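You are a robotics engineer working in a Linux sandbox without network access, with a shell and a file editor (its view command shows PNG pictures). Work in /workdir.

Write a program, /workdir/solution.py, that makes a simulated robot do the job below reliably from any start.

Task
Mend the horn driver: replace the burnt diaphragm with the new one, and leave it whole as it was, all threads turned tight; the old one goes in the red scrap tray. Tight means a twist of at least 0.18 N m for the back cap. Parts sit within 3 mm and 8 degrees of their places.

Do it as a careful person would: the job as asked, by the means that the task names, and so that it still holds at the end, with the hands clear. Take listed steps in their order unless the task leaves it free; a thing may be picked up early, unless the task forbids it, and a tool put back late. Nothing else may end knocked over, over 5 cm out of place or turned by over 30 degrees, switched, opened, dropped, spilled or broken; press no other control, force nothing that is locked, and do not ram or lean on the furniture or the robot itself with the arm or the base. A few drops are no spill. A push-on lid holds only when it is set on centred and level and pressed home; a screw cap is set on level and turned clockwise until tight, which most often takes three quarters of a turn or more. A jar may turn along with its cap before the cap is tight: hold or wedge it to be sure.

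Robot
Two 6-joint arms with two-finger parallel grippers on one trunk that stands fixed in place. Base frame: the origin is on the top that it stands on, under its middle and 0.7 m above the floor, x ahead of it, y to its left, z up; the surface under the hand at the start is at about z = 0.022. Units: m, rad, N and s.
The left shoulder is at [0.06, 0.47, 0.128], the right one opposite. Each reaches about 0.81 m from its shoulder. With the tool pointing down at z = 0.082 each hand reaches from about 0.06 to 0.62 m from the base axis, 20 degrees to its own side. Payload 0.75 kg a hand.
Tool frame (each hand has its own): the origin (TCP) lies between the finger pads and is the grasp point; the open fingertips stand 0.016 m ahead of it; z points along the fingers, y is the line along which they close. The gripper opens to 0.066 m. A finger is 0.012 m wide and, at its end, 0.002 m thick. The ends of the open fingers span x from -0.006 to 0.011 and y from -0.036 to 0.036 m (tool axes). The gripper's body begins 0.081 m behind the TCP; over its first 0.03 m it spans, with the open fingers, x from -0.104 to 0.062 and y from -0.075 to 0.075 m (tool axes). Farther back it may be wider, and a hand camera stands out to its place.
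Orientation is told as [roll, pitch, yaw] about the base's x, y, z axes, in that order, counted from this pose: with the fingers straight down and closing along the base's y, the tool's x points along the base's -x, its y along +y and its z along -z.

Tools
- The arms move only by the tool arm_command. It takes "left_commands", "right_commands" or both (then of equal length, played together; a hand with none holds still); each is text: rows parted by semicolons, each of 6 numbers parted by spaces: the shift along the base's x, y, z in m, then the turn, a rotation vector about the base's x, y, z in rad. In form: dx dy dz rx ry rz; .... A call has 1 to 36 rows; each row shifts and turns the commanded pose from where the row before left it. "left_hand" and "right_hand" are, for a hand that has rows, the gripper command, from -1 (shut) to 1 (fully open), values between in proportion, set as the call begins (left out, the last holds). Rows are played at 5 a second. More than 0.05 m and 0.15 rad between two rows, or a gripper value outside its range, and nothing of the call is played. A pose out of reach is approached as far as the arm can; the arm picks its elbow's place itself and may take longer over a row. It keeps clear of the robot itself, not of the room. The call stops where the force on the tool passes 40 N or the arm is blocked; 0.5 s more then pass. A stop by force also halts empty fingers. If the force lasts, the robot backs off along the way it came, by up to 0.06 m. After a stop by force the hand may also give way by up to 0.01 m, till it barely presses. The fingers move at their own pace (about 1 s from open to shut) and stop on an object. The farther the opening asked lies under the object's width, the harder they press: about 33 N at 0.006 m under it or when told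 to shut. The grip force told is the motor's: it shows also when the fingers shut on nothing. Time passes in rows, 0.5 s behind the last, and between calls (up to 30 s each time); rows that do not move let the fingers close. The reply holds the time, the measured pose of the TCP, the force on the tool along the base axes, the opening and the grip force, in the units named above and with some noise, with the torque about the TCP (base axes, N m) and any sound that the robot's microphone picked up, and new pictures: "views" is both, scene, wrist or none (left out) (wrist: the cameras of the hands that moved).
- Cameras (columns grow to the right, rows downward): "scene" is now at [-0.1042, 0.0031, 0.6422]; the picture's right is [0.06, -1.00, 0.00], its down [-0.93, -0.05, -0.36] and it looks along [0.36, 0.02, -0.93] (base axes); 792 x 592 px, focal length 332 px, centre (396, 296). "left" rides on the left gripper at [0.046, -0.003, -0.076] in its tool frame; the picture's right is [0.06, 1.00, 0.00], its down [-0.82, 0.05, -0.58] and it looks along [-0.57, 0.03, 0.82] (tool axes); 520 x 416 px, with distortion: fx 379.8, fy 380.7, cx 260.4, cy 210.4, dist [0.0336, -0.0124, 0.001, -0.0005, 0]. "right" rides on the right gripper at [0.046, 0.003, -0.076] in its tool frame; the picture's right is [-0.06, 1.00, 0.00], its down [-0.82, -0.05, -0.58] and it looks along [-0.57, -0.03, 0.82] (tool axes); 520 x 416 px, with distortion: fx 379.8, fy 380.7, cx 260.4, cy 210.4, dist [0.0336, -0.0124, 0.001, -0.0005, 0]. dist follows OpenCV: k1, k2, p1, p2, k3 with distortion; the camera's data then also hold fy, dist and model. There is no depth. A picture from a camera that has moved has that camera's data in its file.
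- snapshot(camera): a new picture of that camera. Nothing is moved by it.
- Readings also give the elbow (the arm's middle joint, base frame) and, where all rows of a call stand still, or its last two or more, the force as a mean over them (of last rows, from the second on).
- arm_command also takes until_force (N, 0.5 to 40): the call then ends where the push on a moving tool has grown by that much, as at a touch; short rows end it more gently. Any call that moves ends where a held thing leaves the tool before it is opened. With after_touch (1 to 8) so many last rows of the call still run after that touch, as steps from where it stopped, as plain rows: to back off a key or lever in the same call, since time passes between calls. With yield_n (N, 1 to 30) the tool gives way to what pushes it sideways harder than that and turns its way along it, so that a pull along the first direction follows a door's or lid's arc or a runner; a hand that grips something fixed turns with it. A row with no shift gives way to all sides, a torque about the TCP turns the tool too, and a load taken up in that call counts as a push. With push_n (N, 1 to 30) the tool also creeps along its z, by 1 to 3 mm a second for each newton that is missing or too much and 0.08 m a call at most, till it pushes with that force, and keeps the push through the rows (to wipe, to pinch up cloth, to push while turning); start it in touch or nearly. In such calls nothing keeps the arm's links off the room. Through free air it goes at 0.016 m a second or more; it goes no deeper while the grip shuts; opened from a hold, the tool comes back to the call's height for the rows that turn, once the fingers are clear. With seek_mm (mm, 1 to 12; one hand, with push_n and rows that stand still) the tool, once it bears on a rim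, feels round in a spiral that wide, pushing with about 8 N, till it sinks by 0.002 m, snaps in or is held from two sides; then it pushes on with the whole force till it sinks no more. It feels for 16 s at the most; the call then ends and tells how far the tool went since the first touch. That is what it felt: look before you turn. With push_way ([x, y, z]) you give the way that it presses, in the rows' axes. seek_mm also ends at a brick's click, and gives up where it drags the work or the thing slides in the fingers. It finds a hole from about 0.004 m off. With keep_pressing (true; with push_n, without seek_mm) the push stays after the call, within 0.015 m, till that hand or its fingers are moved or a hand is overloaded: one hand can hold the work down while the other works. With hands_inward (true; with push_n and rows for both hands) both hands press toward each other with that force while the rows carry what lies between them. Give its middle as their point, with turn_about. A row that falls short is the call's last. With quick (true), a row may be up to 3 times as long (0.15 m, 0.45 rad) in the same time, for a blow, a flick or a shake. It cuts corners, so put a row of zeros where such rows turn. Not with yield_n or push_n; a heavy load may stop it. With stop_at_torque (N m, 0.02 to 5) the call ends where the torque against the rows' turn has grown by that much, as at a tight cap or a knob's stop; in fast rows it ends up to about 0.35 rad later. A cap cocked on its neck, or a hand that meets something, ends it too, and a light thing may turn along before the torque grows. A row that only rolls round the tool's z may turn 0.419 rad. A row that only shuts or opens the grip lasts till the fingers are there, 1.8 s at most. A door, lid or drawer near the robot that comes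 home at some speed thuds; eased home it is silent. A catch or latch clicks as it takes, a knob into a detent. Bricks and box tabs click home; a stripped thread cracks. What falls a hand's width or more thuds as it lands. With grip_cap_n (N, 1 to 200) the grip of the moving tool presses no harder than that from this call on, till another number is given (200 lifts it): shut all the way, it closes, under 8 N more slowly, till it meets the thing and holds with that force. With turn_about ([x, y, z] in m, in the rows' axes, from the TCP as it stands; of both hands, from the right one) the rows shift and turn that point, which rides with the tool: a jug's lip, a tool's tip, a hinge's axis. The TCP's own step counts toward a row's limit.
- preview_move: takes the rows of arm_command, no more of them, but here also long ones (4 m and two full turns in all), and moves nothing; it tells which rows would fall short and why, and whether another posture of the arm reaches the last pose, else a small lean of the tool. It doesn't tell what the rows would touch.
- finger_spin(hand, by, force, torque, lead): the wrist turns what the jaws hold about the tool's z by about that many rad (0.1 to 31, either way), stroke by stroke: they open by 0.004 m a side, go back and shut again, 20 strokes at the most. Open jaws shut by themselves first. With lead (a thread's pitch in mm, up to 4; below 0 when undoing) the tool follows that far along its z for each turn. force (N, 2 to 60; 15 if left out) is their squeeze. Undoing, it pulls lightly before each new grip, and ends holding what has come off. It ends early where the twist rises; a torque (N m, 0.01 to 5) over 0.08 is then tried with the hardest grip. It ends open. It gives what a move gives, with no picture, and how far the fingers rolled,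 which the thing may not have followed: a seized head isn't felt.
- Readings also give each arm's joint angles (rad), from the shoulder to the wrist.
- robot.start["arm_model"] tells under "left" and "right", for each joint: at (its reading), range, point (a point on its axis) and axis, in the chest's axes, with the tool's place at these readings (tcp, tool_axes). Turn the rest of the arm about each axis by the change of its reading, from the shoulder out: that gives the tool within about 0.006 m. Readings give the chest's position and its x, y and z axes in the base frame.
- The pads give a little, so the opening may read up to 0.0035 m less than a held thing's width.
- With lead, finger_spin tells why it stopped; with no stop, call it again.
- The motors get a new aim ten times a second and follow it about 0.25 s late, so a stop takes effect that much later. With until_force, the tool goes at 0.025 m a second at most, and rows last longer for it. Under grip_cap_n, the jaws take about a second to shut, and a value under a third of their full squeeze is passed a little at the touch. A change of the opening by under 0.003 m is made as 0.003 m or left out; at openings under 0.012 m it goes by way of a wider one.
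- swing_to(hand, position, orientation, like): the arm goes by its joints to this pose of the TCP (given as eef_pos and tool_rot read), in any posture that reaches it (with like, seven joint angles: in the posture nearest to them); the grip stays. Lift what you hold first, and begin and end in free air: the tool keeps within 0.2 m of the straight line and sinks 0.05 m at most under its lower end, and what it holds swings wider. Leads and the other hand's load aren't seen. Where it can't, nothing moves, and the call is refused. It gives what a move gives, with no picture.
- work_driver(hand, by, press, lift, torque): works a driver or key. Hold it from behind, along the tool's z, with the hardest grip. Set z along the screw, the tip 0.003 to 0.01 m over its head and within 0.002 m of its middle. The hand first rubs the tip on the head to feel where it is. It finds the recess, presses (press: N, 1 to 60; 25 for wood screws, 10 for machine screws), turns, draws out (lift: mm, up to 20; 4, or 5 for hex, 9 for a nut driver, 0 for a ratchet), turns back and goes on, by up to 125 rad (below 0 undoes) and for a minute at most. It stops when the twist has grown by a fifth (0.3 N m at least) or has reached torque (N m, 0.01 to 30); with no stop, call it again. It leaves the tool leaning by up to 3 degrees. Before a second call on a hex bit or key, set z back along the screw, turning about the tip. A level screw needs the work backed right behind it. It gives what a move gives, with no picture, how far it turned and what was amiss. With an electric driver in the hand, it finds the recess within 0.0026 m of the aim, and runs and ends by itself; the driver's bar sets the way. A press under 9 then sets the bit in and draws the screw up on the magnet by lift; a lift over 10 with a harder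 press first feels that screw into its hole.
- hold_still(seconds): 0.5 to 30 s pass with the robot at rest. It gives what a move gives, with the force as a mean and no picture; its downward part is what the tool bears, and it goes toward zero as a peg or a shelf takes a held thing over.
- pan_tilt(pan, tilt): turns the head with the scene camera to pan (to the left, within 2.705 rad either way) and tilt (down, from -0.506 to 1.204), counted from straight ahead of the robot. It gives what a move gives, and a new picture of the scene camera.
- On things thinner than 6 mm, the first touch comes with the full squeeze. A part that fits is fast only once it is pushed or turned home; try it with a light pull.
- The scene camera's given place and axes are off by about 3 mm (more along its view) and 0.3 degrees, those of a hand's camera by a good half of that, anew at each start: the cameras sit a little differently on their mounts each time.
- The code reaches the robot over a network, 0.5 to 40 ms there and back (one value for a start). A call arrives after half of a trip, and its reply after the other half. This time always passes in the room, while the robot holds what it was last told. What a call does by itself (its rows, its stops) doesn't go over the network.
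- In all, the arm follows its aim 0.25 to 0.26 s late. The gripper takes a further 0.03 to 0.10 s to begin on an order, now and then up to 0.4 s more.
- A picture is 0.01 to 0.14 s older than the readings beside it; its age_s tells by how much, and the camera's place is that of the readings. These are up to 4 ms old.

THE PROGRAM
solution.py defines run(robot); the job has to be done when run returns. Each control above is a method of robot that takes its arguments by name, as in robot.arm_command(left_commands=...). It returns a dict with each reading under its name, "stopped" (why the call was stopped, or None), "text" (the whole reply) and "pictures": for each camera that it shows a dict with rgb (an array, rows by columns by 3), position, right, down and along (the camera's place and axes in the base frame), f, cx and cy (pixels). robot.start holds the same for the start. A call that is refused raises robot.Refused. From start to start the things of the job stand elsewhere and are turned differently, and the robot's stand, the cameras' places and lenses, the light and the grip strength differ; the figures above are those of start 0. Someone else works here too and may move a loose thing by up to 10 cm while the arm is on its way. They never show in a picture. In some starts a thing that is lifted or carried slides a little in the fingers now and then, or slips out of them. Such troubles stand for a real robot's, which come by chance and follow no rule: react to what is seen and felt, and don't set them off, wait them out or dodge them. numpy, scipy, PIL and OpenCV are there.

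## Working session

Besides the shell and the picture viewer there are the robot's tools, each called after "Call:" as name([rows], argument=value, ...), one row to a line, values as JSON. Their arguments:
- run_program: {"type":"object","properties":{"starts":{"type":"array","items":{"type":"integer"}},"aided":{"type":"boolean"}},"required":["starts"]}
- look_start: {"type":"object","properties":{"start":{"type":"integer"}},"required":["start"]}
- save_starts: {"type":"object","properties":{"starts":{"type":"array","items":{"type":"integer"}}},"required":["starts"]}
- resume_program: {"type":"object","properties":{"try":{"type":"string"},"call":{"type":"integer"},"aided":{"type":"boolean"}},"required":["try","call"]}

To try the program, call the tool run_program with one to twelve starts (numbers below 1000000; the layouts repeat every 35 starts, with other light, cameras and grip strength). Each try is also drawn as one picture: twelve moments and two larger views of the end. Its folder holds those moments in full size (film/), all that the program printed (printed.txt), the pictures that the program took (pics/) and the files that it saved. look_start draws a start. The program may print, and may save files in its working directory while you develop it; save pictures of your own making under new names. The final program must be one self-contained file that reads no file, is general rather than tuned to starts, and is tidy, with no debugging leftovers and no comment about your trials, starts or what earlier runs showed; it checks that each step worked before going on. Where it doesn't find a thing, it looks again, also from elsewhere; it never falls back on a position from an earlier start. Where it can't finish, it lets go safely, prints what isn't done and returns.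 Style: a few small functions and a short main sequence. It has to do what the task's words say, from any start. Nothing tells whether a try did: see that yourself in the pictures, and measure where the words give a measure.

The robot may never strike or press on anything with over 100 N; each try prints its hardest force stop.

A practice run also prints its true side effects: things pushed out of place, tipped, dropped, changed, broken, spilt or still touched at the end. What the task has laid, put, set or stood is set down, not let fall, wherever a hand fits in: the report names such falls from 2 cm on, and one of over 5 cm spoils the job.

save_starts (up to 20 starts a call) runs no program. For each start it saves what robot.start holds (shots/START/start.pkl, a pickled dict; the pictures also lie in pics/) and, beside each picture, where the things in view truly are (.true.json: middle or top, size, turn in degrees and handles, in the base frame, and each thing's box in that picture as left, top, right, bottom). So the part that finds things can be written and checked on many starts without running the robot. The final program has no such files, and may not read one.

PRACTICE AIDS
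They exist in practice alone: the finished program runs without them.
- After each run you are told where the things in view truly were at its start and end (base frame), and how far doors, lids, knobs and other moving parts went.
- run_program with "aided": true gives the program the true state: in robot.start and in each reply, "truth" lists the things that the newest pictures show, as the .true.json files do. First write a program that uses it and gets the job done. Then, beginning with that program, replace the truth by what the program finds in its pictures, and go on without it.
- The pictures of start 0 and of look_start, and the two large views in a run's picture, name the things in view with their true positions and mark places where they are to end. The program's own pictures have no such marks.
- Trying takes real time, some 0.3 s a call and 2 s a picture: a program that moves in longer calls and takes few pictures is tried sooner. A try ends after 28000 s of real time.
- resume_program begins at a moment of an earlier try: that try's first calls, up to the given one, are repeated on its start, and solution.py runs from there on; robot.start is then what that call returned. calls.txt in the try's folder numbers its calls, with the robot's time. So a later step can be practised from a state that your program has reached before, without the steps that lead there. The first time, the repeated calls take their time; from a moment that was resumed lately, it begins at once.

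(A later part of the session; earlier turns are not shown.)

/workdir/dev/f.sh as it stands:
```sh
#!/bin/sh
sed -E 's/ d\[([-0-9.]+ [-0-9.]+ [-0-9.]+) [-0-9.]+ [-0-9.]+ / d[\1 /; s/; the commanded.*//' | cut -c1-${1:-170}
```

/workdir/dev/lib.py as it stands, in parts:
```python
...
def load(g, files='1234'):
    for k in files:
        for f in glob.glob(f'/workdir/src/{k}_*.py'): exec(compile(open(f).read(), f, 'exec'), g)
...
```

View /workdir/dev/z.png

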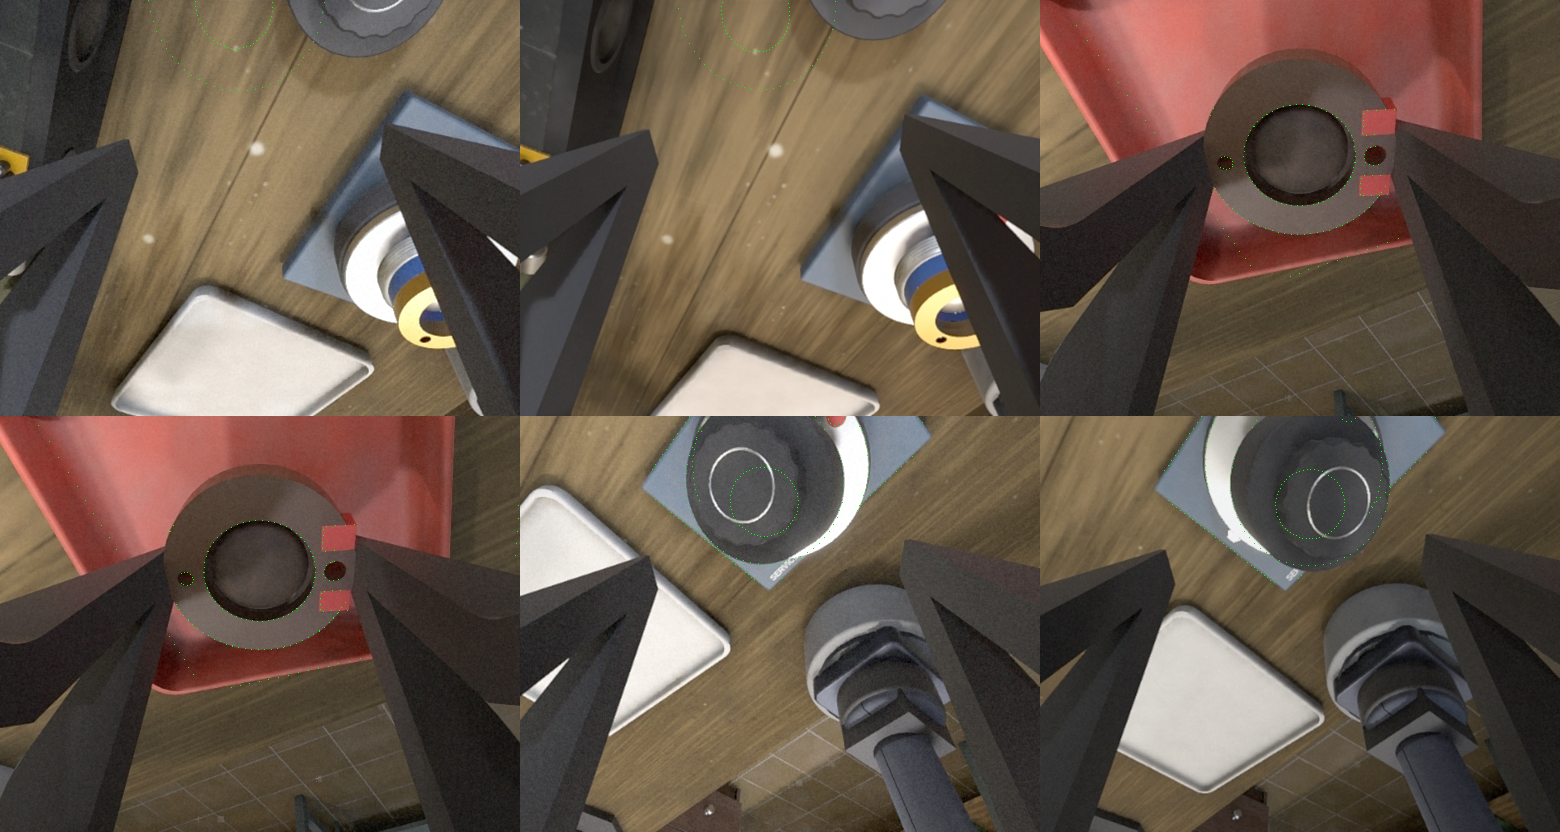

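```bash
cd /workdir/runs; sed -n 755,812p 017_start16/log.txt | sh ../dev/f.sh 140; echo; grep -n -E 'scene driver|TRAY' 017_start7/log.txt; ls ../shots/7; python - <<'E'
import json,glob
for f in glob.glob('/workdir/shots/7/pics/*scene.true.json')+glob.glob('/workdir/shots/7/*scene.true.json'):
    d=json.load(open(f)); print(f,[t for t in (d if isinstance(d,list) else d.get('things',d)) if 'tray' in str(t) or 'goal' in str(t)])
E
```

```text
   CAP 0.046594208692722745
476 671s r d[0.0 0.0 0.0 5197.8] -> [138.8 -51.3 97.6] [-14.5 -15.2] -2.33 F 0.2 4.5 4.5 Mz -0.04 w 0.0406 28.4 
      T back cap [0.14, -0.051, 0.071] 12.0 0
477 674s r d[0.0 0.0 0.0 0.0] hand=1.00 -> [138.6 -51.2 97.7] [-13.0 -16.6] -2.33 F 0.0 -1.8 -0.1 Mz 0.02 w 0.0655 0.1 
478 677s r d[0.0 0.0 0.0 -5197.8] -> [139.5 -50.5 96.5] [3.6 -10.4] -1.234 F 0.7 5.1 1.0 Mz -0.01 w 0.0655 0.0 
   479 see driver q 0.86 [143.2 -50.9 0.4] tilt[0.4 0.3] yaw -0.005 moved [-0.2 -0.3 0.4]
   479 see back cap q 0.90 [143.4 -50.5 48.2] tilt[1.0 -0.8] yaw -0.005 moved [-0.0 0.1 1.6]
480 679s r d[0.3 -1.0 1.9 -1.0] -> [140.6 -52.9 97.3] [6.6 2.3] -1.241 F -0.2 1.3 -0.1 Mz 0.03 w 0.0655 0.1 
481 680s r d[-0.8 1.4 1.2 2.5] -> [139.8 -51.5 98.2] [5.7 -1.2] -1.24 F 1.2 2.1 -0.2 Mz -0.04 w 0.0655 0.1 
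   miss [0.0 0.1 0.2 0.2 2.1 2.7] at [143.4 -50.7 99.0]
482 682s r d[0.0 0.0 0.0 0.0] hand=-0.09 -> [139.3 -51.5 98.3] [3.5 -0.9] -1.239 F -0.6 2.0 0.6 Mz 0.06 w 0.0406 27.6 
      T back cap [0.14, -0.051, 0.071] 11.0 0
   CAP 0.04819279211757806
483 685s r d[0.0 0.0 0.0 5198.2] -> [138.6 -51.7 99.8] [-13.9 -8.8] -2.332 F -0.1 -0.6 3.7 Mz -0.05 w 0.0406 27.0 
      T back cap [0.14, -0.051, 0.072] -51.0 0
484 687s r d[0.0 0.0 0.0 0.0] hand=1.00 -> [139.2 -51.5 100.0] [-13.1 -11.0] -2.323 F 0.3 0.8 0.9 Mz 0.01 w 0.0659 0.0 
485 691s r d[0.0 0.0 0.0 -5198.2] -> [140.2 -49.7 100.0] [2.3 -6.6] -1.236 F 0.2 4.2 0.8 Mz -0.03 w 0.0659 0.0 
   486 see driver q 0.86 [143.6 -50.5 -0.1] tilt[1.3 0.4] yaw -0.005 moved [0.2 0.1 -0.1]
   486 see back cap q 0.89 [143.4 -50.5 49.8] tilt[-0.4 -0.3] yaw -0.005 moved [-0.1 0.1 1.6]
487 692s r d[-0.3 -1.5 -0.0 0.0] -> [140.0 -51.5 99.9] [4.1 3.5] -1.241 F 0.4 5.2 0.7 Mz -0.02 w 0.0659 0.0 
   miss [0.2 0.2 -0.0 4.5 5.0 4.1] at [143.2 -50.8 100.8]
488 694s r d[0.0 0.0 0.0 0.0] hand=-0.09 -> [139.3 -51.5 100.0] [6.6 2.3] -1.239 F 0.3 4.1 1.3 Mz -0.01 w 0.0406 28.2 
      T back cap [0.14, -0.051, 0.072] -52.0 0
   CAP 0.04978727309132682
489 697s r d[0.0 0.0 0.0 5198.9] -> [138.9 -50.4 101.6] [-14.6 -11.0] -2.332 F -0.2 3.2 3.0 Mz 0.0 w 0.0406 28.1 
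      T back cap [0.14, -0.051, 0.074] -114.0 2
490 700s r d[0.0 0.0 0.0 0.0] hand=1.00 -> [138.7 -50.3 101.7] [-12.5 -10.2] -2.332 F 0.4 -1.5 -1.8 Mz 0.02 w 0.0655 0.1 
      T back cap [0.14, -0.051, 0.073] -114.0 0
491 703s r d[0.0 0.0 0.0 -5198.9] -> [139.3 -51.0 101.0] [5.1 0.7] -1.237 F 1.5 3.3 -0.2 Mz 0.02 w 0.0655 0.0 
   492 see driver q 0.88 [143.2 -50.7 -0.2] tilt[0.4 0.5] yaw -0.008 moved [-0.2 -0.1 -0.2]
   492 see back cap q 0.91 [143.3 -50.2 51.1] tilt[-0.7 0.1] yaw -0.005 moved [-0.1 0.4 1.3]
493 704s r d[0.8 -0.1 0.0 -1.8] -> [140.7 -51.7 100.6] [5.1 0.7] -1.239 F -0.3 0.9 0.5 Mz 0.0 w 0.0655 0.0 
494 706s r d[-0.7 0.1 0.0 1.7] -> [140.6 -51.8 100.5] [5.4 -0.3] -1.241 F 0.6 2.8 0.6 Mz 0.05 w 0.0655 0.2 
495 707s r d[-0.7 0.1 0.0 1.6] -> [140.5 -51.9 100.5] [5.4 -0.3] -1.241 F 0.4 2.2 -0.4 Mz 0.0 w 0.0655 0.0 
496 708s r d[-0.6 0.1 0.0 1.4] -> [139.8 -51.6 100.4] [7.3 0.4] -1.243 F 0.2 2.8 0.3 Mz 0.01 w 0.0655 0.1 
   miss [0.2 0.2 0.6 0.9 2.2 3.8] at [143.2 -50.8 101.5]
497 710s r d[0.0 0.0 0.0 0.0] hand=-0.09 -> [139.8 -51.9 100.5] [3.1 3.2] -1.243 F -0.4 0.9 -0.3 Mz -0.02 w 0.0406 28.3 
      T back cap [0.14, -0.051, 0.074] -114.0 1
   CAP 0.051075211088775226
498 712s r d[0.0 0.0 0.0 2263.3] -> [138.9 -52.1 104.7] [-17.9 20.5] 1.016 F -0.8 -2.9 -0.2 Mz -0.02 w 0.0406 27.8 
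      T new diaphragm [0.14, -0.052, 0.059] -89.0 0
      T clamp ring [0.14, -0.052, 0.069] -88.0 0
      T back cap [0.14, -0.054, 0.078] 15.0 3
499 714s r d[0.0 0.0 0.0 0.0] hand=1.00 -> [138.5 -52.7 103.9] [-16.6 26.5] 1.023 F -1.2 -4.6 -1.0 Mz -0.03 w 0.0659 0.1 
      T new diaphragm [0.14, -0.052, 0.059] -90.0 0
      T clamp ring [0.141, -0.051, 0.069] -92.0 0
      T back cap [0.149, -0.051, 0.08] 0.0 22
500 716s r d[0.1 0.0 20.0 -1.2] -> [138.4 -52.8 119.0] [-19.9 34.5] 1.021 F 0.1 0.4 0.6 Mz 0.02 w 0.0659 0.1 
501 717s r d[0.0 0.0 0.0 336.2] -> [139.0 -52.6 119.1] [-23.3 33.8] 1.354 F 0.4 3.9 0.6 Mz -0.02 w 0.0659 0.1 
502 719s r d[1.0 1.2 51.8 1006.4] -> [138.2 -50.9 162.8] [33.8 20.1] 2.365 F 0.2 0.4 -3.2 Mz 0.04 w 0.0659 0.1 
503 720s r d[-0.7 -0.6 -3.6 1.1] -> [138.3 -50.9 163.1] [33.8 20.1] 2.365 F 0.6 0.0 -2.1 Mz 0.0 w 0.0659 0.1 
504 721s r d[1.7 -0.5 -2.2 -4.2] -> [141.2 -51.2 167.0] [7.9 -14.8] 2.363 F 0.4 4.3 1.9 Mz 0.01 w 0.0659 0.1 
505 722s r d[-1.2 -0.4 -6.0 2.5] -> [140.8 -51.8 162.2] [7.8 -14.8] 2.361 F -0.3 0.7 0.2 Mz 0.03 w 0.0659 0.0 
506 724s r d[-0.8 0.2 0.0 2.0] -> [139.7 -51.7 162.1] [7.9 -14.8] 2.367 F -0.6 -1.9 -0.7 Mz -0.02 w 0.0659 0.1 
   miss [0.3 0.3 -1.2 -14.2 1.3 -6.0] at [143.1 -50.9 163.2]
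   507 see driver q 0.85 [143.2 -50.2 0.3] tilt[-7.5 -0.4] yaw -0.005 moved [-0.3 0.4 0.3]
   507 see back cap q 0.30 [152.2 -51.3 58.6] tilt[5.6 -22.5] yaw -0.005 moved [8.8 -0.7 7.6]
!! TROUBLE the back cap is not where it should be

12:scene driver [141.9 -52.0 0.0] tilt[0.0 0.0] yaw 0.000 0.87109375
130:scene driver [141.8 -52.0 0.0] tilt[0.0 0.0] yaw 0.002 0.83984375
309:   TRAY 0.2413793103448276 [-1.2 -18.8 -0.5 -1.9 -1.2 29.1]
321:scene driver [139.4 -54.0 0.0] tilt[0.0 0.0] yaw 0.141 0.90234375
348:scene driver [139.4 -54.0 0.0] tilt[0.0 0.0] yaw 0.141 0.91015625
404:   TRAY 0.34375 [-2.2 -14.9 -0.1 -37.6 -6.9 -65.2]
415:scene driver [139.4 -54.0 0.0] tilt[0.0 0.0] yaw 0.143 0.91015625
441:scene driver [139.4 -54.0 0.0] tilt[0.0 0.0] yaw 0.141 0.89453125
497:   TRAY 0.20689655172413793 [-1.2 -14.3 0.0 -18.1 -3.0 -69.2]
508:scene driver [139.4 -54.0 -0.0] tilt[0.0 0.0] yaw 0.141 0.90625
536:scene driver [139.4 -53.9 0.0] tilt[0.0 0.0] yaw 0.141 0.90625
592:   TRAY 0.7 [-1.0 -12.8 0.2 -23.8 -3.1 -118.6]
1191:scene driver [138.5 -57.9 0.0] tilt[0.0 0.0] yaw 0.149 0.91015625
1657:scene driver [138.4 -60.7 0.0] tilt[0.0 0.0] yaw 0.143 0.8828125
2100:scene driver [137.9 -65.2 0.0] tilt[0.0 0.0] yaw 0.149 0.90234375
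2565:scene driver [138.0 -66.3 -0.0] tilt[0.0 0.0] yaw 0.139 0.90625
pics
start.pkl
/workdir/shots/7/pics/000_scene.true.json []
```

```bash
cd /workdir/runs; grep -l finger_spin */solution.py */calls.txt 2>/dev/null | head; grep -h -A1 finger_spin 00[3-9]*/log.txt 2>/dev/null | cut -c1-400 | head -20; python - <<'E'
import json,glob
d=json.load(open('/workdir/shots/7/pics/000_scene.true.json')); print(str(d)[:1500])
E
for s in 017_start4 017_start12 017_start14 017_start15; do echo == $s; awk '/## unscrew/{f=1} /## pick|see back cap q.*8[0-9]\.[0-9]\]/{if(f&&n++>0)exit} f' $s/log.txt | grep -E 'CAP|d\[0.0 0.0 0.0 [0-9]|T back' | sh ../dev/f.sh 130 | tail -22; done
```

```text
004_start0/solution.py
005_start0/solution.py
007_start0/solution.py
004_start0/calls.txt
005_start0/calls.txt
007_start0/calls.txt
008_start0/calls.txt
{'time_s': 0.0, 'things': [{'name': 'new diaphragm', 'centre': [0.157, 0.139, 0.01], 'size': [0.045, 0.045, 0.01], 'yaw': -105.0, 'tilt': 0, 'foot_top_z': [0.005, 0.015], 'box': [245, 314, 274, 341]}, {'name': 'back cap', 'centre': [0.14, -0.05, 0.067], 'size': [0.06, 0.06, 0.045], 'yaw': -90.0, 'tilt': 0, 'foot_top_z': [0.045, 0.09], 'box': [341, 268, 377, 307]}, {'name': 'scrap', 'top': [0.074, -0.237, 0.004], 'size': [0.104, 0.104], 'yaw': -107.0}, {'name': 'radio volume knob', 'centre': [0.341, 0.11, 0.106], 'handles': [[0.341, 0.11, 0.109]], 'moves': 'turns', 'axis': [0.0, 0.0, -1.0], 'pivot': [0.341, 0.11, 0.1], 'now': 0.0, 'shut_open': [0.0, 270.0], 'box': [226, 206, 236, 216]}, {'name': 'radio tuning knob', 'centre': [0.341, 0.133, 0.106], 'handles': [[0.341, 0.133, 0.109]], 'moves': 'turns', 'axis': [0.0, 0.0, -1.0], 'pivot': [0.341, 0.133, 0.1], 'now': 0.0, 'shut_open': [0.0, 270.0], 'box': [213, 210, 223, 220]}, {'name': 'radio tone knob',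 'centre': [0.341, 0.156, 0.106], 'handles': [[0.341, 0.156, 0.109]], 'moves': 'turns', 'axis': [0.0, 0.0, -1.0], 'pivot': [0.341, 0.156, 0.1], 'now': 0.0, 'shut_open': [0.0, 270.0], 'box': [199, 215, 210, 225]}, {'name': 'amplifier board', 'centre': [0.356, -0.003, 0.066], 'size': [0.066, 0.053, 0.032], 'yaw': -90.0, 'tilt': 0, 'foot_top_z': [0.05, 0.082], 'box': [278, 184, 319, 219]}, {'name': 'radio mode slider', 'centre': [0.34, 0.195, 0.104], 'moves': 'slides', 'axis': [0.0, -1.0, 0.0], 'now': 0.0, 'shut_open': [0.0, 0.012]},
== 017_start4
55 97s r d[0.0 0.0 0.0 0.0] hand=-0.09 -> [146.4 -61.7 101.1] [25.7 37.2] -1.217 F -0.4 -1.9 -0.4 Mz -0.01 w 0.0406 32.7 
      T back cap [0.14, -0.05, 0.074] 19.0 0
   CAP 0.051225647747817384
56 99s r d[0.0 0.0 0.0 1790.4] -> [146.1 -60.9 101.3] [24.6 32.1] 0.564 F 0.7 2.5 3.7 Mz -0.06 w 0.0406 33.4 
      T back cap [0.14, -0.05, 0.074] 121.0 1
57 101s r d[0.0 0.0 0.0 0.0] hand=1.00 -> [145.9 -60.8 101.4] [26.2 33.3] 0.566 F -1.2 -1.4 -0.3 Mz 0.0 w 0.0655 0.1 
      T back cap [0.14, -0.05, 0.073] 121.0 0
59 104s r d[0.0 0.0 0.0 808.6] -> [145.5 -60.9 118.3] [29.3 41.2] 1.382 F -0.7 0.7 -1.7 Mz 0.0 w 0.0655 0.1 
81 133s r d[0.0 0.0 0.0 0.0] hand=-0.09 -> [145.5 -61.5 101.0] [23.6 39.8] 2.367 F -0.2 1.8 1.2 Mz 0.0 w 0.0403 33.3 
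      T back cap [0.14, -0.05, 0.074] 121.0 0
      T back cap [0.14, -0.049, 0.107] 121.0 0
      T back cap [0.259, -0.099, 0.107] 104.0 1
      T back cap [0.26, -0.101, 0.111] 104.0 1
      T back cap [0.262, -0.096, 0.076] 104.0 2
      T back cap [0.262, -0.096, 0.075] 104.0 2
      T back cap [0.26, -0.1, 0.053] 104.0 1
      T back cap [0.261, -0.098, 0.053] 104.0 1
      T back cap [0.261, -0.098, 0.054] 104.0 1
      T back cap [0.262, -0.098, 0.023] 105.0 1
93 150s r d[0.0 0.0 0.0 0.0] hand=0.82 -> [265.1 -107.4 50.2] [28.2 39.7] 2.079 F -0.5 -0.1 0.3 Mz 0.01 w 0.0602 0.1 
      T back cap [0.262, -0.098, 0.023] 105.0 0
95 154s r d[0.0 0.0 0.0 0.0] hand=1.00 -> [265.5 -107.6 85.6] [25.6 40.5] 2.077 F -1.4 -0.8 -0.4 Mz 0.01 w 0.0661 0.0 
== 017_start12
      T back cap [0.14, -0.05, 0.074] 18.0 1
40 76s r d[0.0 0.0 0.0 0.0] hand=1.00 -> [140.1 -49.6 103.5] [1.0 -4.9] -2.301 F -0.8 -1.8 -1.4 Mz 0.02 w 0.066 0.1 
      T back cap [0.14, -0.05, 0.073] 18.0 0
41 79s r d[0.0 0.0 0.0 -5197.8] -> [140.4 -49.5 103.5] [-5.2 -6.2] -1.217 F 0.5 -2.5 -0.2 Mz -0.01 w 0.066 0.1 
43 81s r d[0.0 0.0 0.0 0.0] hand=-0.09 -> [140.3 -49.4 103.5] [-5.2 -6.2] -1.217 F 0.8 -2.3 0.4 Mz 0.01 w 0.0406 27.1 
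      T back cap [0.139, -0.05, 0.074] 18.0 0
   CAP 0.051155122817033216
      T back cap [0.14, -0.05, 0.074] 133.0 1
45 86s r d[0.0 0.0 0.0 0.0] hand=1.00 -> [140.8 -49.1 103.7] [-4.9 -9.2] 0.789 F -0.3 -1.5 -0.8 Mz 0.0 w 0.0657 0.1 
      T back cap [0.14, -0.05, 0.073] 133.0 0
65 110s r d[0.0 0.0 0.0 0.0] hand=-0.09 -> [140.5 -48.1 105.1] [-14.2 0.8] 2.402 F 0.6 4.4 0.8 Mz -0.03 w 0.0405 27.2 
      T back cap [0.14, -0.05, 0.074] 133.0 0
      T back cap [0.14, -0.049, 0.108] 133.0 0
      T back cap [0.258, -0.095, 0.108] 116.0 0
      T back cap [0.259, -0.094, 0.111] 116.0 0
      T back cap [0.259, -0.093, 0.076] 116.0 2
      T back cap [0.259, -0.094, 0.055] 116.0 1
      T back cap [0.261, -0.094, 0.053] 116.0 1
      T back cap [0.26, -0.094, 0.053] 116.0 1
      T back cap [0.259, -0.097, 0.023] 116.0 0
77 126s r d[0.0 0.0 0.0 0.0] hand=0.82 -> [259.4 -94.5 53.4] [-16.4 4.3] 2.1 F -0.2 0.5 -0.3 Mz 0.0 w 0.0604 0.1 
79 130s r d[0.0 0.0 0.0 0.0] hand=1.00 -> [260.7 -92.4 89.5] [-18.4 -0.3] 2.098 F 0.6 0.0 -0.2 Mz -0.01 w 0.066 0.1 
== 017_start14
      T back cap [0.14, -0.001, 0.073] 18.0 0
49 91s r d[0.0 0.0 0.0 -5191.6] -> [141.4 3.9 97.4] [-58.1 1.3] -1.168 F 0.8 3.3 0.9 Mz -0.03 w 0.0659 0.0 
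52 94s r d[0.0 0.0 0.0 0.0] hand=-0.09 -> [140.2 2.6 96.9] [-56.8 8.1] -1.164 F 0.3 1.7 2.3 Mz 0.04 w 0.0403 32.8 
      T back cap [0.139, -0.001, 0.073] 18.0 0
   CAP 0.05080746616642694
      T back cap [0.139, 0.0, 0.074] -165.0 0
54 99s r d[0.0 0.0 0.0 0.0] hand=1.00 -> [140.7 1.8 96.9] [-52.7 12.0] 1.935 F 0.0 -2.1 0.3 Mz 0.0 w 0.0659 0.1 
      T back cap [0.14, 0.0, 0.073] -165.0 0
56 102s r d[0.0 0.0 0.0 -504.1] -> [139.3 2.6 111.4] [-50.3 15.9] 1.436 F 0.6 2.2 0.2 Mz -0.03 w 0.0659 0.1 
71 119s r d[0.0 0.0 0.0 0.0] hand=-0.09 -> [141.2 2.5 98.6] [-56.6 5.4] 2.449 F 0.8 3.3 -0.7 Mz -0.01 w 0.0405 33.6 
      T back cap [0.14, 0.0, 0.074] -165.0 1
      T back cap [0.14, 0.001, 0.107] -165.0 1
      T back cap [0.258, -0.039, 0.108] -180.0 0
      T back cap [0.258, -0.039, 0.109] -180.0 0
      T back cap [0.258, -0.038, 0.076] -180.0 2
      T back cap [0.258, -0.038, 0.075] -180.0 2
      T back cap [0.257, -0.038, 0.055] -180.0 0
      T back cap [0.257, -0.038, 0.052] -180.0 1
      T back cap [0.257, -0.038, 0.023] -180.0 1
83 136s r d[0.0 0.0 0.0 0.0] hand=0.82 -> [257.8 -36.8 48.9] [-63.9 -10.8] 2.201 F 0.3 1.1 -0.2 Mz -0.04 w 0.0595 0.1 
      T back cap [0.257, -0.038, 0.023] -180.0 0
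85 140s r d[0.0 0.0 0.0 0.0] hand=1.00 -> [259.0 -36.9 80.2] [-64.2 -3.5] 2.2 F 0.8 1.8 -0.7 Mz 0.03 w 0.0654 0.0 
== 017_start15
45 82s r d[0.0 0.0 0.0 5194.3] -> [136.9 -47.5 99.9] [11.5 -24.3] -2.318 F 0.2 -3.3 1.0 Mz -0.03 w 0.0405 32.7 
      T back cap [0.14, -0.05, 0.074] 20.0 2
46 83s r d[0.0 0.0 0.0 0.0] hand=1.00 -> [136.6 -47.3 99.9] [11.7 -25.7] -2.313 F -0.6 -3.6 0.9 Mz -0.02 w 0.0659 0.0 
      T back cap [0.14, -0.05, 0.073] 20.0 0
55 97s r d[0.0 0.0 0.0 0.0] hand=-0.09 -> [136.6 -47.2 98.1] [7.7 -21.7] -1.23 F -1.0 -1.9 0.5 Mz 0.0 w 0.0406 33.1 
      T back cap [0.14, -0.05, 0.074] 20.0 0
   CAP 0.050997370992647645
56 99s r d[0.0 0.0 0.0 2505.9] -> [136.7 -47.4 98.2] [14.5 -24.3] 1.274 F 0.3 -0.7 1.9 Mz -0.01 w 0.0406 33.1 
      T back cap [0.14, -0.05, 0.074] 164.0 0
57 101s r d[0.0 0.0 0.0 0.0] hand=1.00 -> [137.4 -46.6 97.7] [10.6 -30.4] 1.274 F 0.4 2.3 0.8 Mz 0.01 w 0.0657 0.0 
      T back cap [0.14, -0.05, 0.073] 164.0 0
59 103s r d[0.0 0.0 0.0 91.6] -> [136.7 -48.1 115.5] [13.6 -22.3] 1.361 F 0.1 -3.2 -2.3 Mz 0.01 w 0.0657 0.1 
78 128s r d[0.0 0.0 0.0 0.0] hand=-0.09 -> [135.9 -46.7 99.5] [13.9 -11.7] 2.332 F 0.7 4.9 1.0 Mz 0.05 w 0.0405 33.0 
      T back cap [0.14, -0.05, 0.074] 163.0 0
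80 132s r d[0.0 0.0 0.0 0.0] hand=1.00 -> [135.5 -46.7 122.2] [10.3 -13.7] 2.333 F -0.9 -0.5 0.4 Mz 0.02 w 0.0657 0.0 
105 169s r d[0.0 0.0 0.0 0.0] hand=-0.09 -> [136.5 -46.6 97.7] [12.1 -25.6] -1.271 F 0.9 3.8 1.8 Mz 0.0 w 0.0406 33.3 
      T back cap [0.14, -0.05, 0.073] 163.0 0
   CAP 0.050895406822849876
      T back cap [0.137, -0.038, 0.074] -107.0 0
107 173s r d[0.0 0.0 0.0 0.0] hand=1.00 -> [140.8 -45.1 96.8] [-19.0 -57.6] 1.553 F 1.3 5.9 0.1 Mz -0.02 w 0.0659 0.1 
109 176s r d[0.0 0.0 0.0 -228.1] -> [136.3 -48.2 116.2] [-14.3 -47.0] 1.337 F -0.4 -2.6 -1.8 Mz 0.03 w 0.0659 0.0 
116 185s r d[0.0 0.0 0.0 0.0] hand=1.00 -> [136.4 -46.8 159.0] [8.2 -11.5] 2.334 F 0.8 1.6 0.5 Mz -0.06 w 0.0659 0.2 
```

```bash
cd /workdir/runs; awk '/^78 /{f=1} /^118 /{exit} f' 017_start15/log.txt | sh ../dev/f.sh 175; grep -A3 finger_spin 00[4578]_start0/log.txt 00[4578]_start0/printed.txt | cut -c1-500 | head -30
```

```text
78 128s r d[0.0 0.0 0.0 0.0] hand=-0.09 -> [135.9 -46.7 99.5] [13.9 -11.7] 2.332 F 0.7 4.9 1.0 Mz 0.05 w 0.0405 33.0 
79 130s r d[-0.1 0.0 35.0 1.4] -> [135.6 -46.7 122.2] [10.3 -13.7] 2.333 F -0.3 -0.3 0.3 Mz 0.03 w 0.0295 0.0 stopped in row 6 (right hand): the held thing left the tool
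      T back cap [0.14, -0.05, 0.074] 163.0 0
!! TROUBLE stopped in row 6 (right hand): the held thing left the tool
## free_hand
80 132s r d[0.0 0.0 0.0 0.0] hand=1.00 -> [135.5 -46.7 122.2] [10.3 -13.7] 2.333 F -0.9 -0.5 0.4 Mz 0.02 w 0.0657 0.0 
## survey
81 134s r d[-0.0 0.0 24.7 1.0] -> [135.4 -45.7 145.3] [11.8 -12.3] 2.335 F 0.6 1.5 -0.4 Mz 0.02 w 0.0657 0.0 
82 137s r d[25.8 -210.6 111.7 -800.0] -> [162.3 -253.8 263.0] [-10.3 -11.7] 1.543 F 1.2 3.2 1.8 Mz 0.01 w 0.0657 0.1 
83 137s r d[0.9 3.7 -2.0 3.2] -> [162.6 -253.6 261.7] [-7.1 -4.8] 1.541 F -0.6 -1.7 -1.1 Mz 0.03 w 0.0657 0.1 
84 pan_tilt {'pan': 0.0, 'tilt': 1.2} None
scene driver [145.0 -50.4 0.0] tilt[0.0 0.0] yaw -0.007 0.8515625
## find back cap
## inspect back cap [144.9 -50.4 73.7]
85 142s r d[-26.4 206.9 -99.7 -205.8] -> [137.9 -50.9 159.0] [5.6 1.7] 1.333 F -1.4 -4.6 -1.9 Mz -0.01 w 0.0657 0.1 
86 143s r d[0.7 -2.7 5.0 -0.8] -> [138.1 -50.2 159.1] [4.4 1.0] 1.333 F 0.2 -1.5 -1.6 Mz 0.02 w 0.0657 0.0 
87 145s r d[-2.0 3.1 3.3 5.9] -> [136.3 -45.3 164.3] [-0.8 -16.3] 1.337 F 0.7 -0.4 -0.6 Mz -0.02 w 0.0657 0.1 
88 146s r d[-0.3 -1.6 -2.1 0.0] -> [135.8 -47.0 162.8] [0.8 -9.5] 1.337 F -0.2 -2.2 -0.5 Mz -0.05 w 0.0657 0.1 
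89 147s r d[0.3 -0.1 0.0 -0.8] -> [135.5 -47.6 163.2] [2.7 -5.8] 1.337 F -0.3 -2.8 -1.2 Mz 0.01 w 0.0657 0.2 
   miss [0.7 0.9 -1.2 1.7 2.4 -1.9] at [144.3 -51.3 166.2]
   90 see driver q 0.75 [143.8 -49.4 0.1] tilt[6.8 -6.0] yaw -0.006 moved [-1.2 1.0 0.1]
   90 see back cap q 1.00 [145.2 -50.0 50.0] tilt[-3.3 3.5] yaw -0.007 moved [0.2 0.4 -1.0]
## set_aside back cap
## pick back cap
## unscrew
91 149s r d[0.7 0.9 -1.1 -1.1] -> [136.4 -47.4 160.6] [-0.1 -9.2] 1.339 F 0.4 0.2 -0.6 Mz -0.01 w 0.0657 0.1 
92 150s r d[-0.2 0.9 1.1 -6.4] -> [136.0 -46.1 161.1] [11.3 -17.1] 1.332 F 0.5 4.1 1.2 Mz -0.01 w 0.0657 0.1 
93 152s r d[-0.1 -0.6 1.0 0.1] -> [135.6 -47.1 161.9] [13.9 -10.6] 1.332 F 0.3 -2.9 -1.6 Mz 0.0 w 0.0657 0.0 
   miss [0.5 0.4 0.2 3.3 -2.1 3.8] at [144.5 -50.8 164.8]
   94 see driver q 0.96 [144.8 -50.3 -0.1] tilt[-0.3 1.4] yaw -0.005 moved [-0.2 0.1 -0.1]
   94 see back cap q 1.00 [145.2 -50.2 50.1] tilt[-2.9 2.9] yaw -0.007 moved [0.2 0.2 2.1]
95 154s r d[0.0 0.0 0.0 -2598.1] -> [133.8 -47.3 164.8] [39.6 7.3] -1.265 F -0.9 -3.3 -1.2 Mz 0.0 w 0.0657 0.0 
96 157s r d[2.2 0.7 -41.7 2.7] -> [138.9 -46.0 125.6] [9.7 -21.1] -1.269 F 0.2 1.0 1.7 Mz 0.01 w 0.0657 0.0 
97 158s r d[-3.0 -0.5 -2.5 6.5] -> [136.3 -47.2 122.1] [9.9 -14.7] -1.264 F -1.2 -0.4 0.4 Mz 0.03 w 0.0657 0.1 
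98 160s r d[-0.4 0.8 0.8 1.2] -> [135.4 -46.3 122.1] [10.2 -18.8] -1.26 F -0.8 -1.4 -0.2 Mz 0.02 w 0.0657 0.0 
   miss [0.5 -0.1 1.0 -6.4 1.0 -5.4] at [144.5 -50.3 125.1]
   99 see driver q 0.97 [146.2 -50.9 -0.5] tilt[-0.6 -0.1] yaw -0.012 moved [1.2 -0.5 -0.5]
   99 see back cap q 0.96 [144.9 -50.4 50.9] tilt[-1.8 -1.8] yaw -0.007 moved [-0.1 0.0 0.8]
100 162s r d[1.7 -0.6 -23.7 -10.2] -> [135.0 -47.0 94.5] [12.9 -1.2] -1.271 F 0.3 2.2 -1.1 Mz 0.01 w 0.0657 0.0 
101 163s r d[2.1 -0.1 4.0 0.8] -> [137.6 -46.4 101.6] [11.0 -18.6] -1.269 F 0.1 2.7 1.0 Mz -0.03 w 0.0657 0.1 
102 165s r d[-0.5 -0.6 -3.1 0.8] -> [137.1 -47.9 98.5] [11.0 -18.6] -1.269 F -1.1 -1.8 0.3 Mz 0.0 w 0.0657 0.0 
103 166s r d[0.2 0.8 0.0 -0.1] -> [137.4 -47.1 98.4] [9.0 -22.3] -1.27 F 0.3 0.5 0.1 Mz -0.01 w 0.0657 0.1 
104 167s r d[-0.3 0.1 0.0 0.8] -> [137.3 -47.1 98.4] [9.0 -22.3] -1.27 F -0.1 1.8 0.0 Mz -0.04 w 0.0657 0.0 
   miss [-0.2 0.2 -0.0 -9.9 1.5 -0.3] at [145.2 -50.6 101.9]
105 169s r d[0.0 0.0 0.0 0.0] hand=-0.09 -> [136.5 -46.6 97.7] [12.1 -25.6] -1.271 F 0.9 3.8 1.8 Mz 0.0 w 0.0406 33.3 
      T back cap [0.14, -0.05, 0.073] 163.0 0
   CAP 0.050895406822849876
106 171s r d[0.0 0.0 0.0 2823.0] -> [133.1 -43.2 96.1] [-1.2 -59.2] 1.466 F -0.9 9.3 0.2 Mz -0.81 w 0.0393 32.4 
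      T back cap [0.137, -0.038, 0.074] -107.0 0
      T horn driver magnet [0.137, -0.038, 0.036] -1.0 0
107 173s r d[0.0 0.0 0.0 0.0] hand=1.00 -> [140.8 -45.1 96.8] [-19.0 -57.6] 1.553 F 1.3 5.9 0.1 Mz -0.02 w 0.0659 0.1 
108 175s r d[0.0 0.0 20.0 -0.5] -> [136.2 -46.5 116.1] [-14.6 -53.8] 1.559 F 0.6 4.9 0.5 Mz -0.01 w 0.0659 0.1 
109 176s r d[0.0 0.0 0.0 -228.1] -> [136.3 -48.2 116.2] [-14.3 -47.0] 1.337 F -0.4 -2.6 -1.8 Mz 0.03 w 0.0659 0.0 
110 178s r d[0.8 1.3 52.3 995.7] -> [136.9 -45.0 170.4] [30.0 -14.4] 2.325 F -1.9 -4.7 -1.7 Mz -0.01 w 0.0659 0.0 
111 179s r d[-0.3 -1.4 4.3 -1.9] -> [137.0 -45.0 170.9] [33.5 -13.7] 2.327 F -0.7 1.8 -0.8 Mz -0.01 w 0.0659 0.1 
112 181s r d[0.1 -1.8 -12.4 10.1] -> [139.2 -46.1 159.8] [13.1 -13.8] 2.332 F 1.4 1.9 -0.1 Mz 0.02 w 0.0659 0.0 
113 182s r d[-2.1 -0.7 -1.3 4.5] -> [135.9 -47.9 156.7] [10.6 -3.7] 2.341 F 0.2 0.1 -0.8 Mz -0.01 w 0.0659 0.0 
114 183s r d[1.2 1.1 1.6 -8.2] -> [136.4 -46.8 158.8] [8.3 -8.7] 2.334 F 0.4 1.9 1.1 Mz 0.05 w 0.0659 0.0 
   miss [0.7 -0.1 -0.3 3.8 2.7 -1.3] at [144.3 -50.3 162.3]
   115 see driver q 0.38 [124.1 -22.7 -6.1] tilt[44.9 -4.7] yaw -0.020 moved [-20.9 27.7 -6.1]
!! TROUBLE the driver is not where it was
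## free_hand
116 185s r d[0.0 0.0 0.0 0.0] hand=1.00 -> [136.4 -46.8 159.0] [8.2 -11.5] 2.334 F 0.8 1.6 0.5 Mz -0.06 w 0.0659 0.2 
## survey
117 187s r d[25.7 -209.7 97.5 -801.3] -> [164.5 -253.6 264.0] [-3.5 -18.9] 1.543 F 2.4 2.6 1.7 Mz 0.04 w 0.0659 0.1 
004_start0/printed.txt:8 >> finger_spin {'hand': 'right', 'by': -6.0, 'force': 30, 'lead': -2} t 49.1 stopped None
004_start0/printed.txt-     right cmd [ 0.1386 -0.0426  0.094 ] [ 0.046 -0.045 -0.   ] pos [0.134, -0.0422, 0.0978] [-0.049, 0.054, 2.824] F [0.5, 3.8, 1.2] M [-0.13, 0.06, -0.06] w 0.066 0.1
004_start0/printed.txt-     # fingers rolled: -6.004
004_start0/printed.txt-     # strokes: 3
--
005_start0/printed.txt:1 >> finger_spin {'hand': 'right', 'by': -14.0, 'force': 30, 'lead': -2} t 123.1 stopped the grip shut on nothing
005_start0/printed.txt-     right cmd [ 0.134  -0.0425  0.0978] [-0.049  0.054  2.824] pos [0.1412, -0.0407, 0.1073] [-0.019, -0.082, 0.855] F [-0.3, 1.9, 2.6] M [-0.16, -0.02, 0.0] w 0.0 25.0
005_start0/printed.txt-     # fingers rolled: -7.505
005_start0/printed.txt-     # strokes: 3
--
007_start0/printed.txt:5 >> finger_spin {'hand': 'right', 'by': -6.0, 'force': 30, 'lead': -2} t 33.5 stopped None
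007_start0/printed.txt-     right cmd [ 0.1395 -0.044   0.091 ] [-0.    -0.045  0.   ] pos [0.1393, -0.0432, 0.095] [-0.023, 0.056, 2.834] F [-0.1, 3.8, 0.8] M [-0.09, 0.03, -0.02] w 0.0614 0.1
007_start0/printed.txt-     # fingers rolled: -6.004
007_start0/printed.txt-     # strokes: 3
--
007_start0/printed.txt:7 >> finger_spin {'hand': 'right', 'by': -6.0, 'force': 30, 'lead': -2} t 103.4 stopped None
007_start0/printed.txt-     right cmd [ 0.1395 -0.044   0.091 ] [-0.    -0.045  0.   ] pos [0.1403, -0.0441, 0.0993] [0.045, 0.03, -2.318] F [-0.6, -1.3, -0.4] M [0.1, 0.04, 0.01] w 0.066 0.0
007_start0/printed.txt-     # fingers rolled: -5.376
007_start0/printed.txt-     # strokes: 5
--
007_start0/printed.txt:9 >> finger_spin {'hand': 'right', 'by': -6.0, 'force': 30, 'lead': -2} t 136.7 stopped None
007_start0/printed.txt-     right cmd [ 0.1395 -0.044   0.091 ] [-0.    -0.045  0.   ] pos [0.1385, -0.0442, 0.1005] [0.03, 0.042, -2.621] F [0.3, 3.8, 1.1] M [-0.08, 0.04, -0.03] w 0.0614 0.1
007_start0/printed.txt-     # fingers rolled: -6.004
007_start0/printed.txt-     # strokes: 3
--
007_start0/printed.txt:11 >> finger_spin {'hand': 'right', 'by': -6.0, 'force': 30, 'lead': -2} t 171.4 stopped None
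007_start0/printed.txt-     right cmd [ 0.1395 -0.044   0.091 ] [-0.    -0.045  0.   ] pos [0.1387, -0.0454, 0.1036] [0.025, 0.045, -2.913] F [0.9, -0.2, 0.8] M [-0.13, 0.07, -0.03] w 0.0614 0.0
007_start0/printed.txt-     # fingers rolled: -6.004
007_start0/printed.txt-     # strokes: 3grep: 00[4578]_start0/log.txt: No such file or directory
```

```bash
cd /workdir/runs; for s in 7 13; do echo == $s; grep -E 'CAP|d\[0.0 0.0 0.0 |T back|T horn|TROUBLE|##|35.0|scene driver' 017_start$s/log.txt | sh ../dev/f.sh 150 | awk '/CAP 0.05[01]/{f=1} f' | head -48; done; echo; grep -h 'left the tool' */log.txt | cut -c1-120; grep -c 'left the tool' */log.txt | grep -v ':0'
```

```text
== 7
   CAP 0.050008786609677225
43 77s r d[0.0 0.0 0.0 5198.1] -> [140.8 -51.1 105.3] [-1.7 -7.9] -2.297 F -0.6 0.6 3.9 Mz 0.0 w 0.0406 24.2 
      T back cap [0.14, -0.05, 0.074] 20.0 1
44 79s r d[0.0 0.0 0.0 0.0] hand=1.00 -> [141.3 -51.0 105.2] [-2.3 -7.3] -2.286 F -0.1 0.3 0.8 Mz 0.0 w 0.0657 0.0 
      T back cap [0.14, -0.05, 0.073] 20.0 0
45 82s r d[0.0 0.0 0.0 -5198.1] -> [142.1 -51.5 104.4] [-5.5 -5.3] -1.204 F -1.4 -2.3 -0.8 Mz 0.01 w 0.0657 0.2 
53 92s r d[0.0 0.0 0.0 0.0] hand=-0.09 -> [141.3 -50.6 106.2] [-5.5 -5.3] -1.213 F -1.1 -2.1 -0.4 Mz 0.0 w 0.0407 23.8 
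      T back cap [0.14, -0.05, 0.074] 20.0 1
   CAP 0.051155482846417466
54 94s r d[0.0 0.0 0.0 2010.7] -> [141.1 -50.4 106.2] [-4.9 -7.8] 0.792 F 0.7 1.6 1.2 Mz -0.04 w 0.0407 23.8 
      T back cap [0.14, -0.05, 0.074] 135.0 1
55 96s r d[0.0 0.0 0.0 0.0] hand=1.00 -> [140.5 -50.2 105.2] [-4.0 -11.4] 0.803 F 0.0 3.3 -0.2 Mz 0.0 w 0.0657 0.1 
      T back cap [0.14, -0.05, 0.073] 135.0 0
57 98s r d[0.0 0.0 0.0 588.2] -> [140.9 -50.4 124.2] [-1.7 -8.8] 1.379 F -1.5 -2.1 -0.2 Mz 0.02 w 0.0657 0.0 
76 123s r d[0.0 0.0 0.0 0.0] hand=-0.09 -> [141.2 -50.4 105.8] [4.9 5.0] 2.375 F -0.7 0.1 0.5 Mz 0.01 w 0.0407 23.8 
      T back cap [0.14, -0.05, 0.074] 134.0 0
77 126s r d[0.0 0.0 35.0 0.3] -> [141.8 -48.1 141.5] [2.8 0.1] 2.379 F 1.5 1.6 -0.9 Mz -0.03 w 0.0297 0.1 stopped in row 10 (right hand): the held thi
      T back cap [0.14, -0.05, 0.074] 126.0 0
!! TROUBLE stopped in row 10 (right hand): the held thing left the tool
## free_hand
78 128s r d[0.0 0.0 0.0 0.0] hand=1.00 -> [141.7 -48.4 141.6] [2.8 2.9] 2.377 F -1.4 -2.7 -0.8 Mz 0.0 w 0.0657 0.1 
## survey
scene driver [141.8 -52.0 0.0] tilt[0.0 0.0] yaw 0.002 0.83984375
## find back cap
## inspect back cap [142.6 -49.5 86.7]
## set_aside back cap
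## pick back cap
## unscrew
92 148s r d[0.0 0.0 0.0 -2599.8] -> [141.8 -53.2 171.8] [28.1 25.2] -1.22 F -0.3 -2.5 -0.9 Mz 0.03 w 0.0657 0.2 
100 160s r d[0.0 0.0 0.0 0.0] hand=-0.09 -> [141.7 -50.9 106.2] [0.7 -1.9] -1.223 F -0.1 1.9 0.4 Mz 0.01 w 0.0407 23.8 
   CAP 0.05110110336176047
101 162s r d[0.0 0.0 0.0 2180.6] -> [142.3 -48.3 106.1] [-25.0 -17.2] 0.902 F 0.9 7.7 3.0 Mz -0.45 w 0.0406 23.6 
      T back cap [0.138, -0.052, 0.074] 136.0 0
      T horn driver magnet [0.138, -0.052, 0.036] -82.0 0
102 164s r d[0.0 0.0 0.0 0.0] hand=1.00 -> [142.9 -50.2 105.3] [-27.7 -9.9] 0.96 F 0.4 1.4 -0.3 Mz -0.02 w 0.0657 0.0 
104 167s r d[0.0 0.0 0.0 417.3] -> [143.0 -50.0 125.4] [-32.2 -18.0] 1.373 F 0.7 2.4 1.7 Mz 0.01 w 0.0657 0.1 
118 185s r d[0.0 0.0 0.0 0.0] hand=-0.09 -> [140.0 -52.9 105.9] [-4.5 -2.9] 2.526 F 1.2 1.3 0.0 Mz -0.04 w 0.0405 24.7 
      T back cap [0.138, -0.052, 0.074] 135.0 0
119 187s r d[0.0 0.0 35.0 -0.5] -> [139.2 -51.1 142.0] [-4.1 -5.7] 2.524 F 0.4 3.3 0.3 Mz -0.03 w 0.0405 23.8 
      T back cap [0.137, -0.05, 0.11] 135.0 0
      T back cap [0.254, -0.107, 0.109] 118.0 0
      T back cap [0.254, -0.107, 0.11] 118.0 0
      T back cap [0.253, -0.108, 0.075] 118.0 2
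      T back cap [0.254, -0.109, 0.053] 117.0 1
      T back cap [0.255, -0.107, 0.053] 117.0 1
      T back cap [0.254, -0.109, 0.054] 117.0 1
      T back cap [0.253, -0.109, 0.024] 117.0 0
130 200s r d[0.0 0.0 0.0 0.0] hand=0.82 -> [255.2 -109.4 54.3] [-2.8 -4.6] 2.213 F 2.0 3.0 -0.2 Mz -0.04 w 0.0595 0.1 
== 13
   CAP 0.0509016922236978
56 98s r d[0.0 0.0 0.0 2808.2] -> [141.0 -50.1 99.7] [-4.9 -3.1] 1.601 F 0.7 -0.3 6.5 Mz 0.0 w 0.041 20.0 
      T back cap [0.14, -0.05, 0.074] 178.0 0
57 99s r d[0.0 0.0 0.0 0.0] hand=1.00 -> [140.7 -49.9 98.2] [-0.7 -9.0] 1.609 F 0.1 1.4 0.6 Mz 0.0 w 0.0659 0.1 
      T back cap [0.14, -0.05, 0.073] 178.0 0
59 102s r d[0.0 0.0 0.0 -208.8] -> [141.1 -50.8 115.4] [-3.5 -2.5] 1.405 F 0.3 -0.2 0.0 Mz 0.02 w 0.0659 0.0 
79 127s r d[0.0 0.0 0.0 0.0] hand=-0.09 -> [140.4 -50.8 101.0] [-5.4 4.5] 2.443 F -0.3 -1.7 -0.1 Mz -0.03 w 0.0406 20.3 
      T back cap [0.14, -0.05, 0.074] 178.0 1
80 129s r d[0.1 0.0 35.0 -0.7] -> [140.7 -48.9 125.4] [-5.1 1.7] 2.444 F -0.4 -0.1 -0.7 Mz 0.04 w 0.0296 0.1 stopped in row 7 (right hand): the held t
      T back cap [0.14, -0.05, 0.074] -179.0 0
!! TROUBLE stopped in row 7 (right hand): the held thing left the tool
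## free_hand
81 131s r d[0.0 0.0 0.0 0.0] hand=1.00 -> [140.7 -48.9 125.4] [-5.1 1.7] 2.444 F -0.3 -0.9 0.0 Mz -0.03 w 0.0659 0.1 
## survey
scene driver [136.4 -50.1 0.0] tilt[0.0 0.0] yaw 0.004 0.8671875
## find back cap
## inspect back cap [136.7 -48.1 75.4]
## set_aside back cap
## pick back cap
## unscrew
96 152s r d[0.0 0.0 0.0 -2600.0] -> [139.6 -52.1 168.3] [17.7 28.8] -1.146 F -0.9 -4.0 -0.9 Mz 0.01 w 0.0659 0.1 
106 167s r d[0.0 0.0 0.0 0.0] hand=-0.09 -> [141.0 -51.3 100.7] [-3.5 2.8] -1.148 F 0.4 2.4 0.3 Mz -0.02 w 0.041 20.0 
   CAP 0.05077125441648156
107 170s r d[0.0 0.0 0.0 3216.3] -> [137.8 -48.8 98.1] [-21.1 -25.5] 2.014 F -0.2 5.1 0.3 Mz -0.54 w 0.041 19.7 
      T back cap [0.138, -0.051, 0.074] -173.0 0
      T horn driver magnet [0.138, -0.051, 0.036] -86.0 0
108 172s r d[0.0 0.0 0.0 0.0] hand=1.00 -> [140.2 -49.7 98.1] [-21.8 -24.6] 2.075 F 0.8 4.5 -0.2 Mz -0.02 w 0.0659 0.0 
110 175s r d[0.0 0.0 0.0 -618.2] -> [141.8 -52.6 119.8] [-36.2 -16.9] 1.454 F -0.4 -1.8 -1.1 Mz 0.0 w 0.0659 0.0 
136 207s r d[0.0 0.0 0.0 0.0] hand=-0.09 -> [139.5 -51.9 100.5] [-7.3 5.2] 2.522 F 0.3 -1.2 0.3 Mz 0.01 w 0.0406 20.0 
137 210s r d[0.1 0.0 35.0 -0.9] -> [138.7 -50.2 134.7] [-5.7 4.1] 2.522 F 1.0 2.7 0.2 Mz -0.01 w 0.0406 20.0 
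      T back cap [0.138, -0.05, 0.107] -173.0 0
      T back cap [0.168, -0.172, 0.031] 93.0 136
!! TROUBLE stopped in row 6 (right hand): the held thing left the tool
## free_hand
140 213s r d[0.0 0.0 0.0 0.0] hand=1.00 -> [255.3 -108.6 134.1] [-0.2 8.6] 2.215 F 0.5 -0.9 0.7 Mz -0.01 w 0.0659 0.0 
      T back cap [0.198, -0.185, 0.023] 94.0 180
## survey
scene driver [134.8 -51.4 0.0] tilt[0.0 0.0] yaw 0.076 0.9296875
## find back cap
## inspect back cap [251.9 -106.8 84.6]
## inspect back cap [206.0 -192.0 0.0]
## inspect back cap [110.0 -90.0 0.0]
## inspect back cap [152.0 -6.0 0.0]
## inspect back cap [328.0 -118.0 0.0]
## inspect back cap [134.8 -51.4 0.0]
!! TROUBLE the back cap is nowhere to be seen
## free_hand
179 268s r d[0.0 0.0 0.0 0.0] hand=1.00 -> [137.4 -53.3 163.3] [-7.0 0.3] 1.525 F -1.2 -1.4 -1.0 Mz -0.03 w 0.0659 0.1 

212 310s r d[0.0 0.0 30.0 0.0 0.0 0.0] -> [256.0 -4.6 51.3] [1.1 -1.7] 2.168 F -1.0 -1.1 0.2 Mz -0.02 w 0.0295 0.0 stopp
80 129s r d[0.1 0.0 35.0 0.0 -0.2 -0.7] -> [140.7 -48.9 125.4] [-5.1 1.7] 2.444 F -0.4 -0.1 -0.7 Mz 0.04 w 0.0296 0.1 st
!! TROUBLE stopped in row 7 (right hand): the held thing left the tool; the commanded pose is now the measured one
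139 212s r d[118.4 -57.9 3.8 2.6 -1.5 -308.8] -> [255.3 -108.6 134.1] [-1.4 10.2] 2.215 F 0.7 -0.2 -2.9 Mz -0.02 w 0.029
!! TROUBLE stopped in row 6 (right hand): the held thing left the tool; the commanded pose is now the measured one
79 130s r d[-0.1 0.0 35.0 0.1 0.4 1.4] -> [135.6 -46.7 122.2] [10.3 -13.7] 2.333 F -0.3 -0.3 0.3 Mz 0.03 w 0.0295 0.0 st
!! TROUBLE stopped in row 6 (right hand): the held thing left the tool; the commanded pose is now the measured one
791 1119s r d[2.3 1.3 -18.9 -25.0 13.9 -3.8] -> [257.2 -113.2 81.1] [20.2 -18.7] 2.063 F -0.6 -1.4 0.6 Mz -0.02 w 0.03 0
!! TROUBLE stopped in row 6 (right hand): the held thing left the tool; the commanded pose is now the measured one
820 1159s r d[0.0 0.0 69.2 1.1 1.8 3.5] -> [254.7 -112.5 119.7] [12.7 -27.3] 2.072 F 0.4 0.5 0.6 Mz 0.04 w 0.03 0.1 stop
!! TROUBLE stopped in row 9 (right hand): the held thing left the tool; the commanded pose is now the measured one
79 128s r d[118.2 -48.5 2.9 7.2 2.2 -300.2] -> [245.6 -92.9 135.0] [-9.4 21.4] 2.157 F 0.2 -0.6 0.4 Mz 0.02 w 0.0297 0.0
!! TROUBLE stopped in row 6 (right hand): the held thing left the tool; the commanded pose is now the measured one
77 126s r d[0.0 0.0 35.0 0.0 0.1 0.3] -> [141.8 -48.1 141.5] [2.8 0.1] 2.379 F 1.5 1.6 -0.9 Mz -0.03 w 0.0297 0.1 stoppe
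!! TROUBLE stopped in row 10 (right hand): the held thing left the tool; the commanded pose is now the measured one
016_start7/log.txt:1
017_start13/log.txt:4
017_start15/log.txt:2
017_start19/log.txt:4
017_start6/log.txt:2
017_start7/log.txt:2
```

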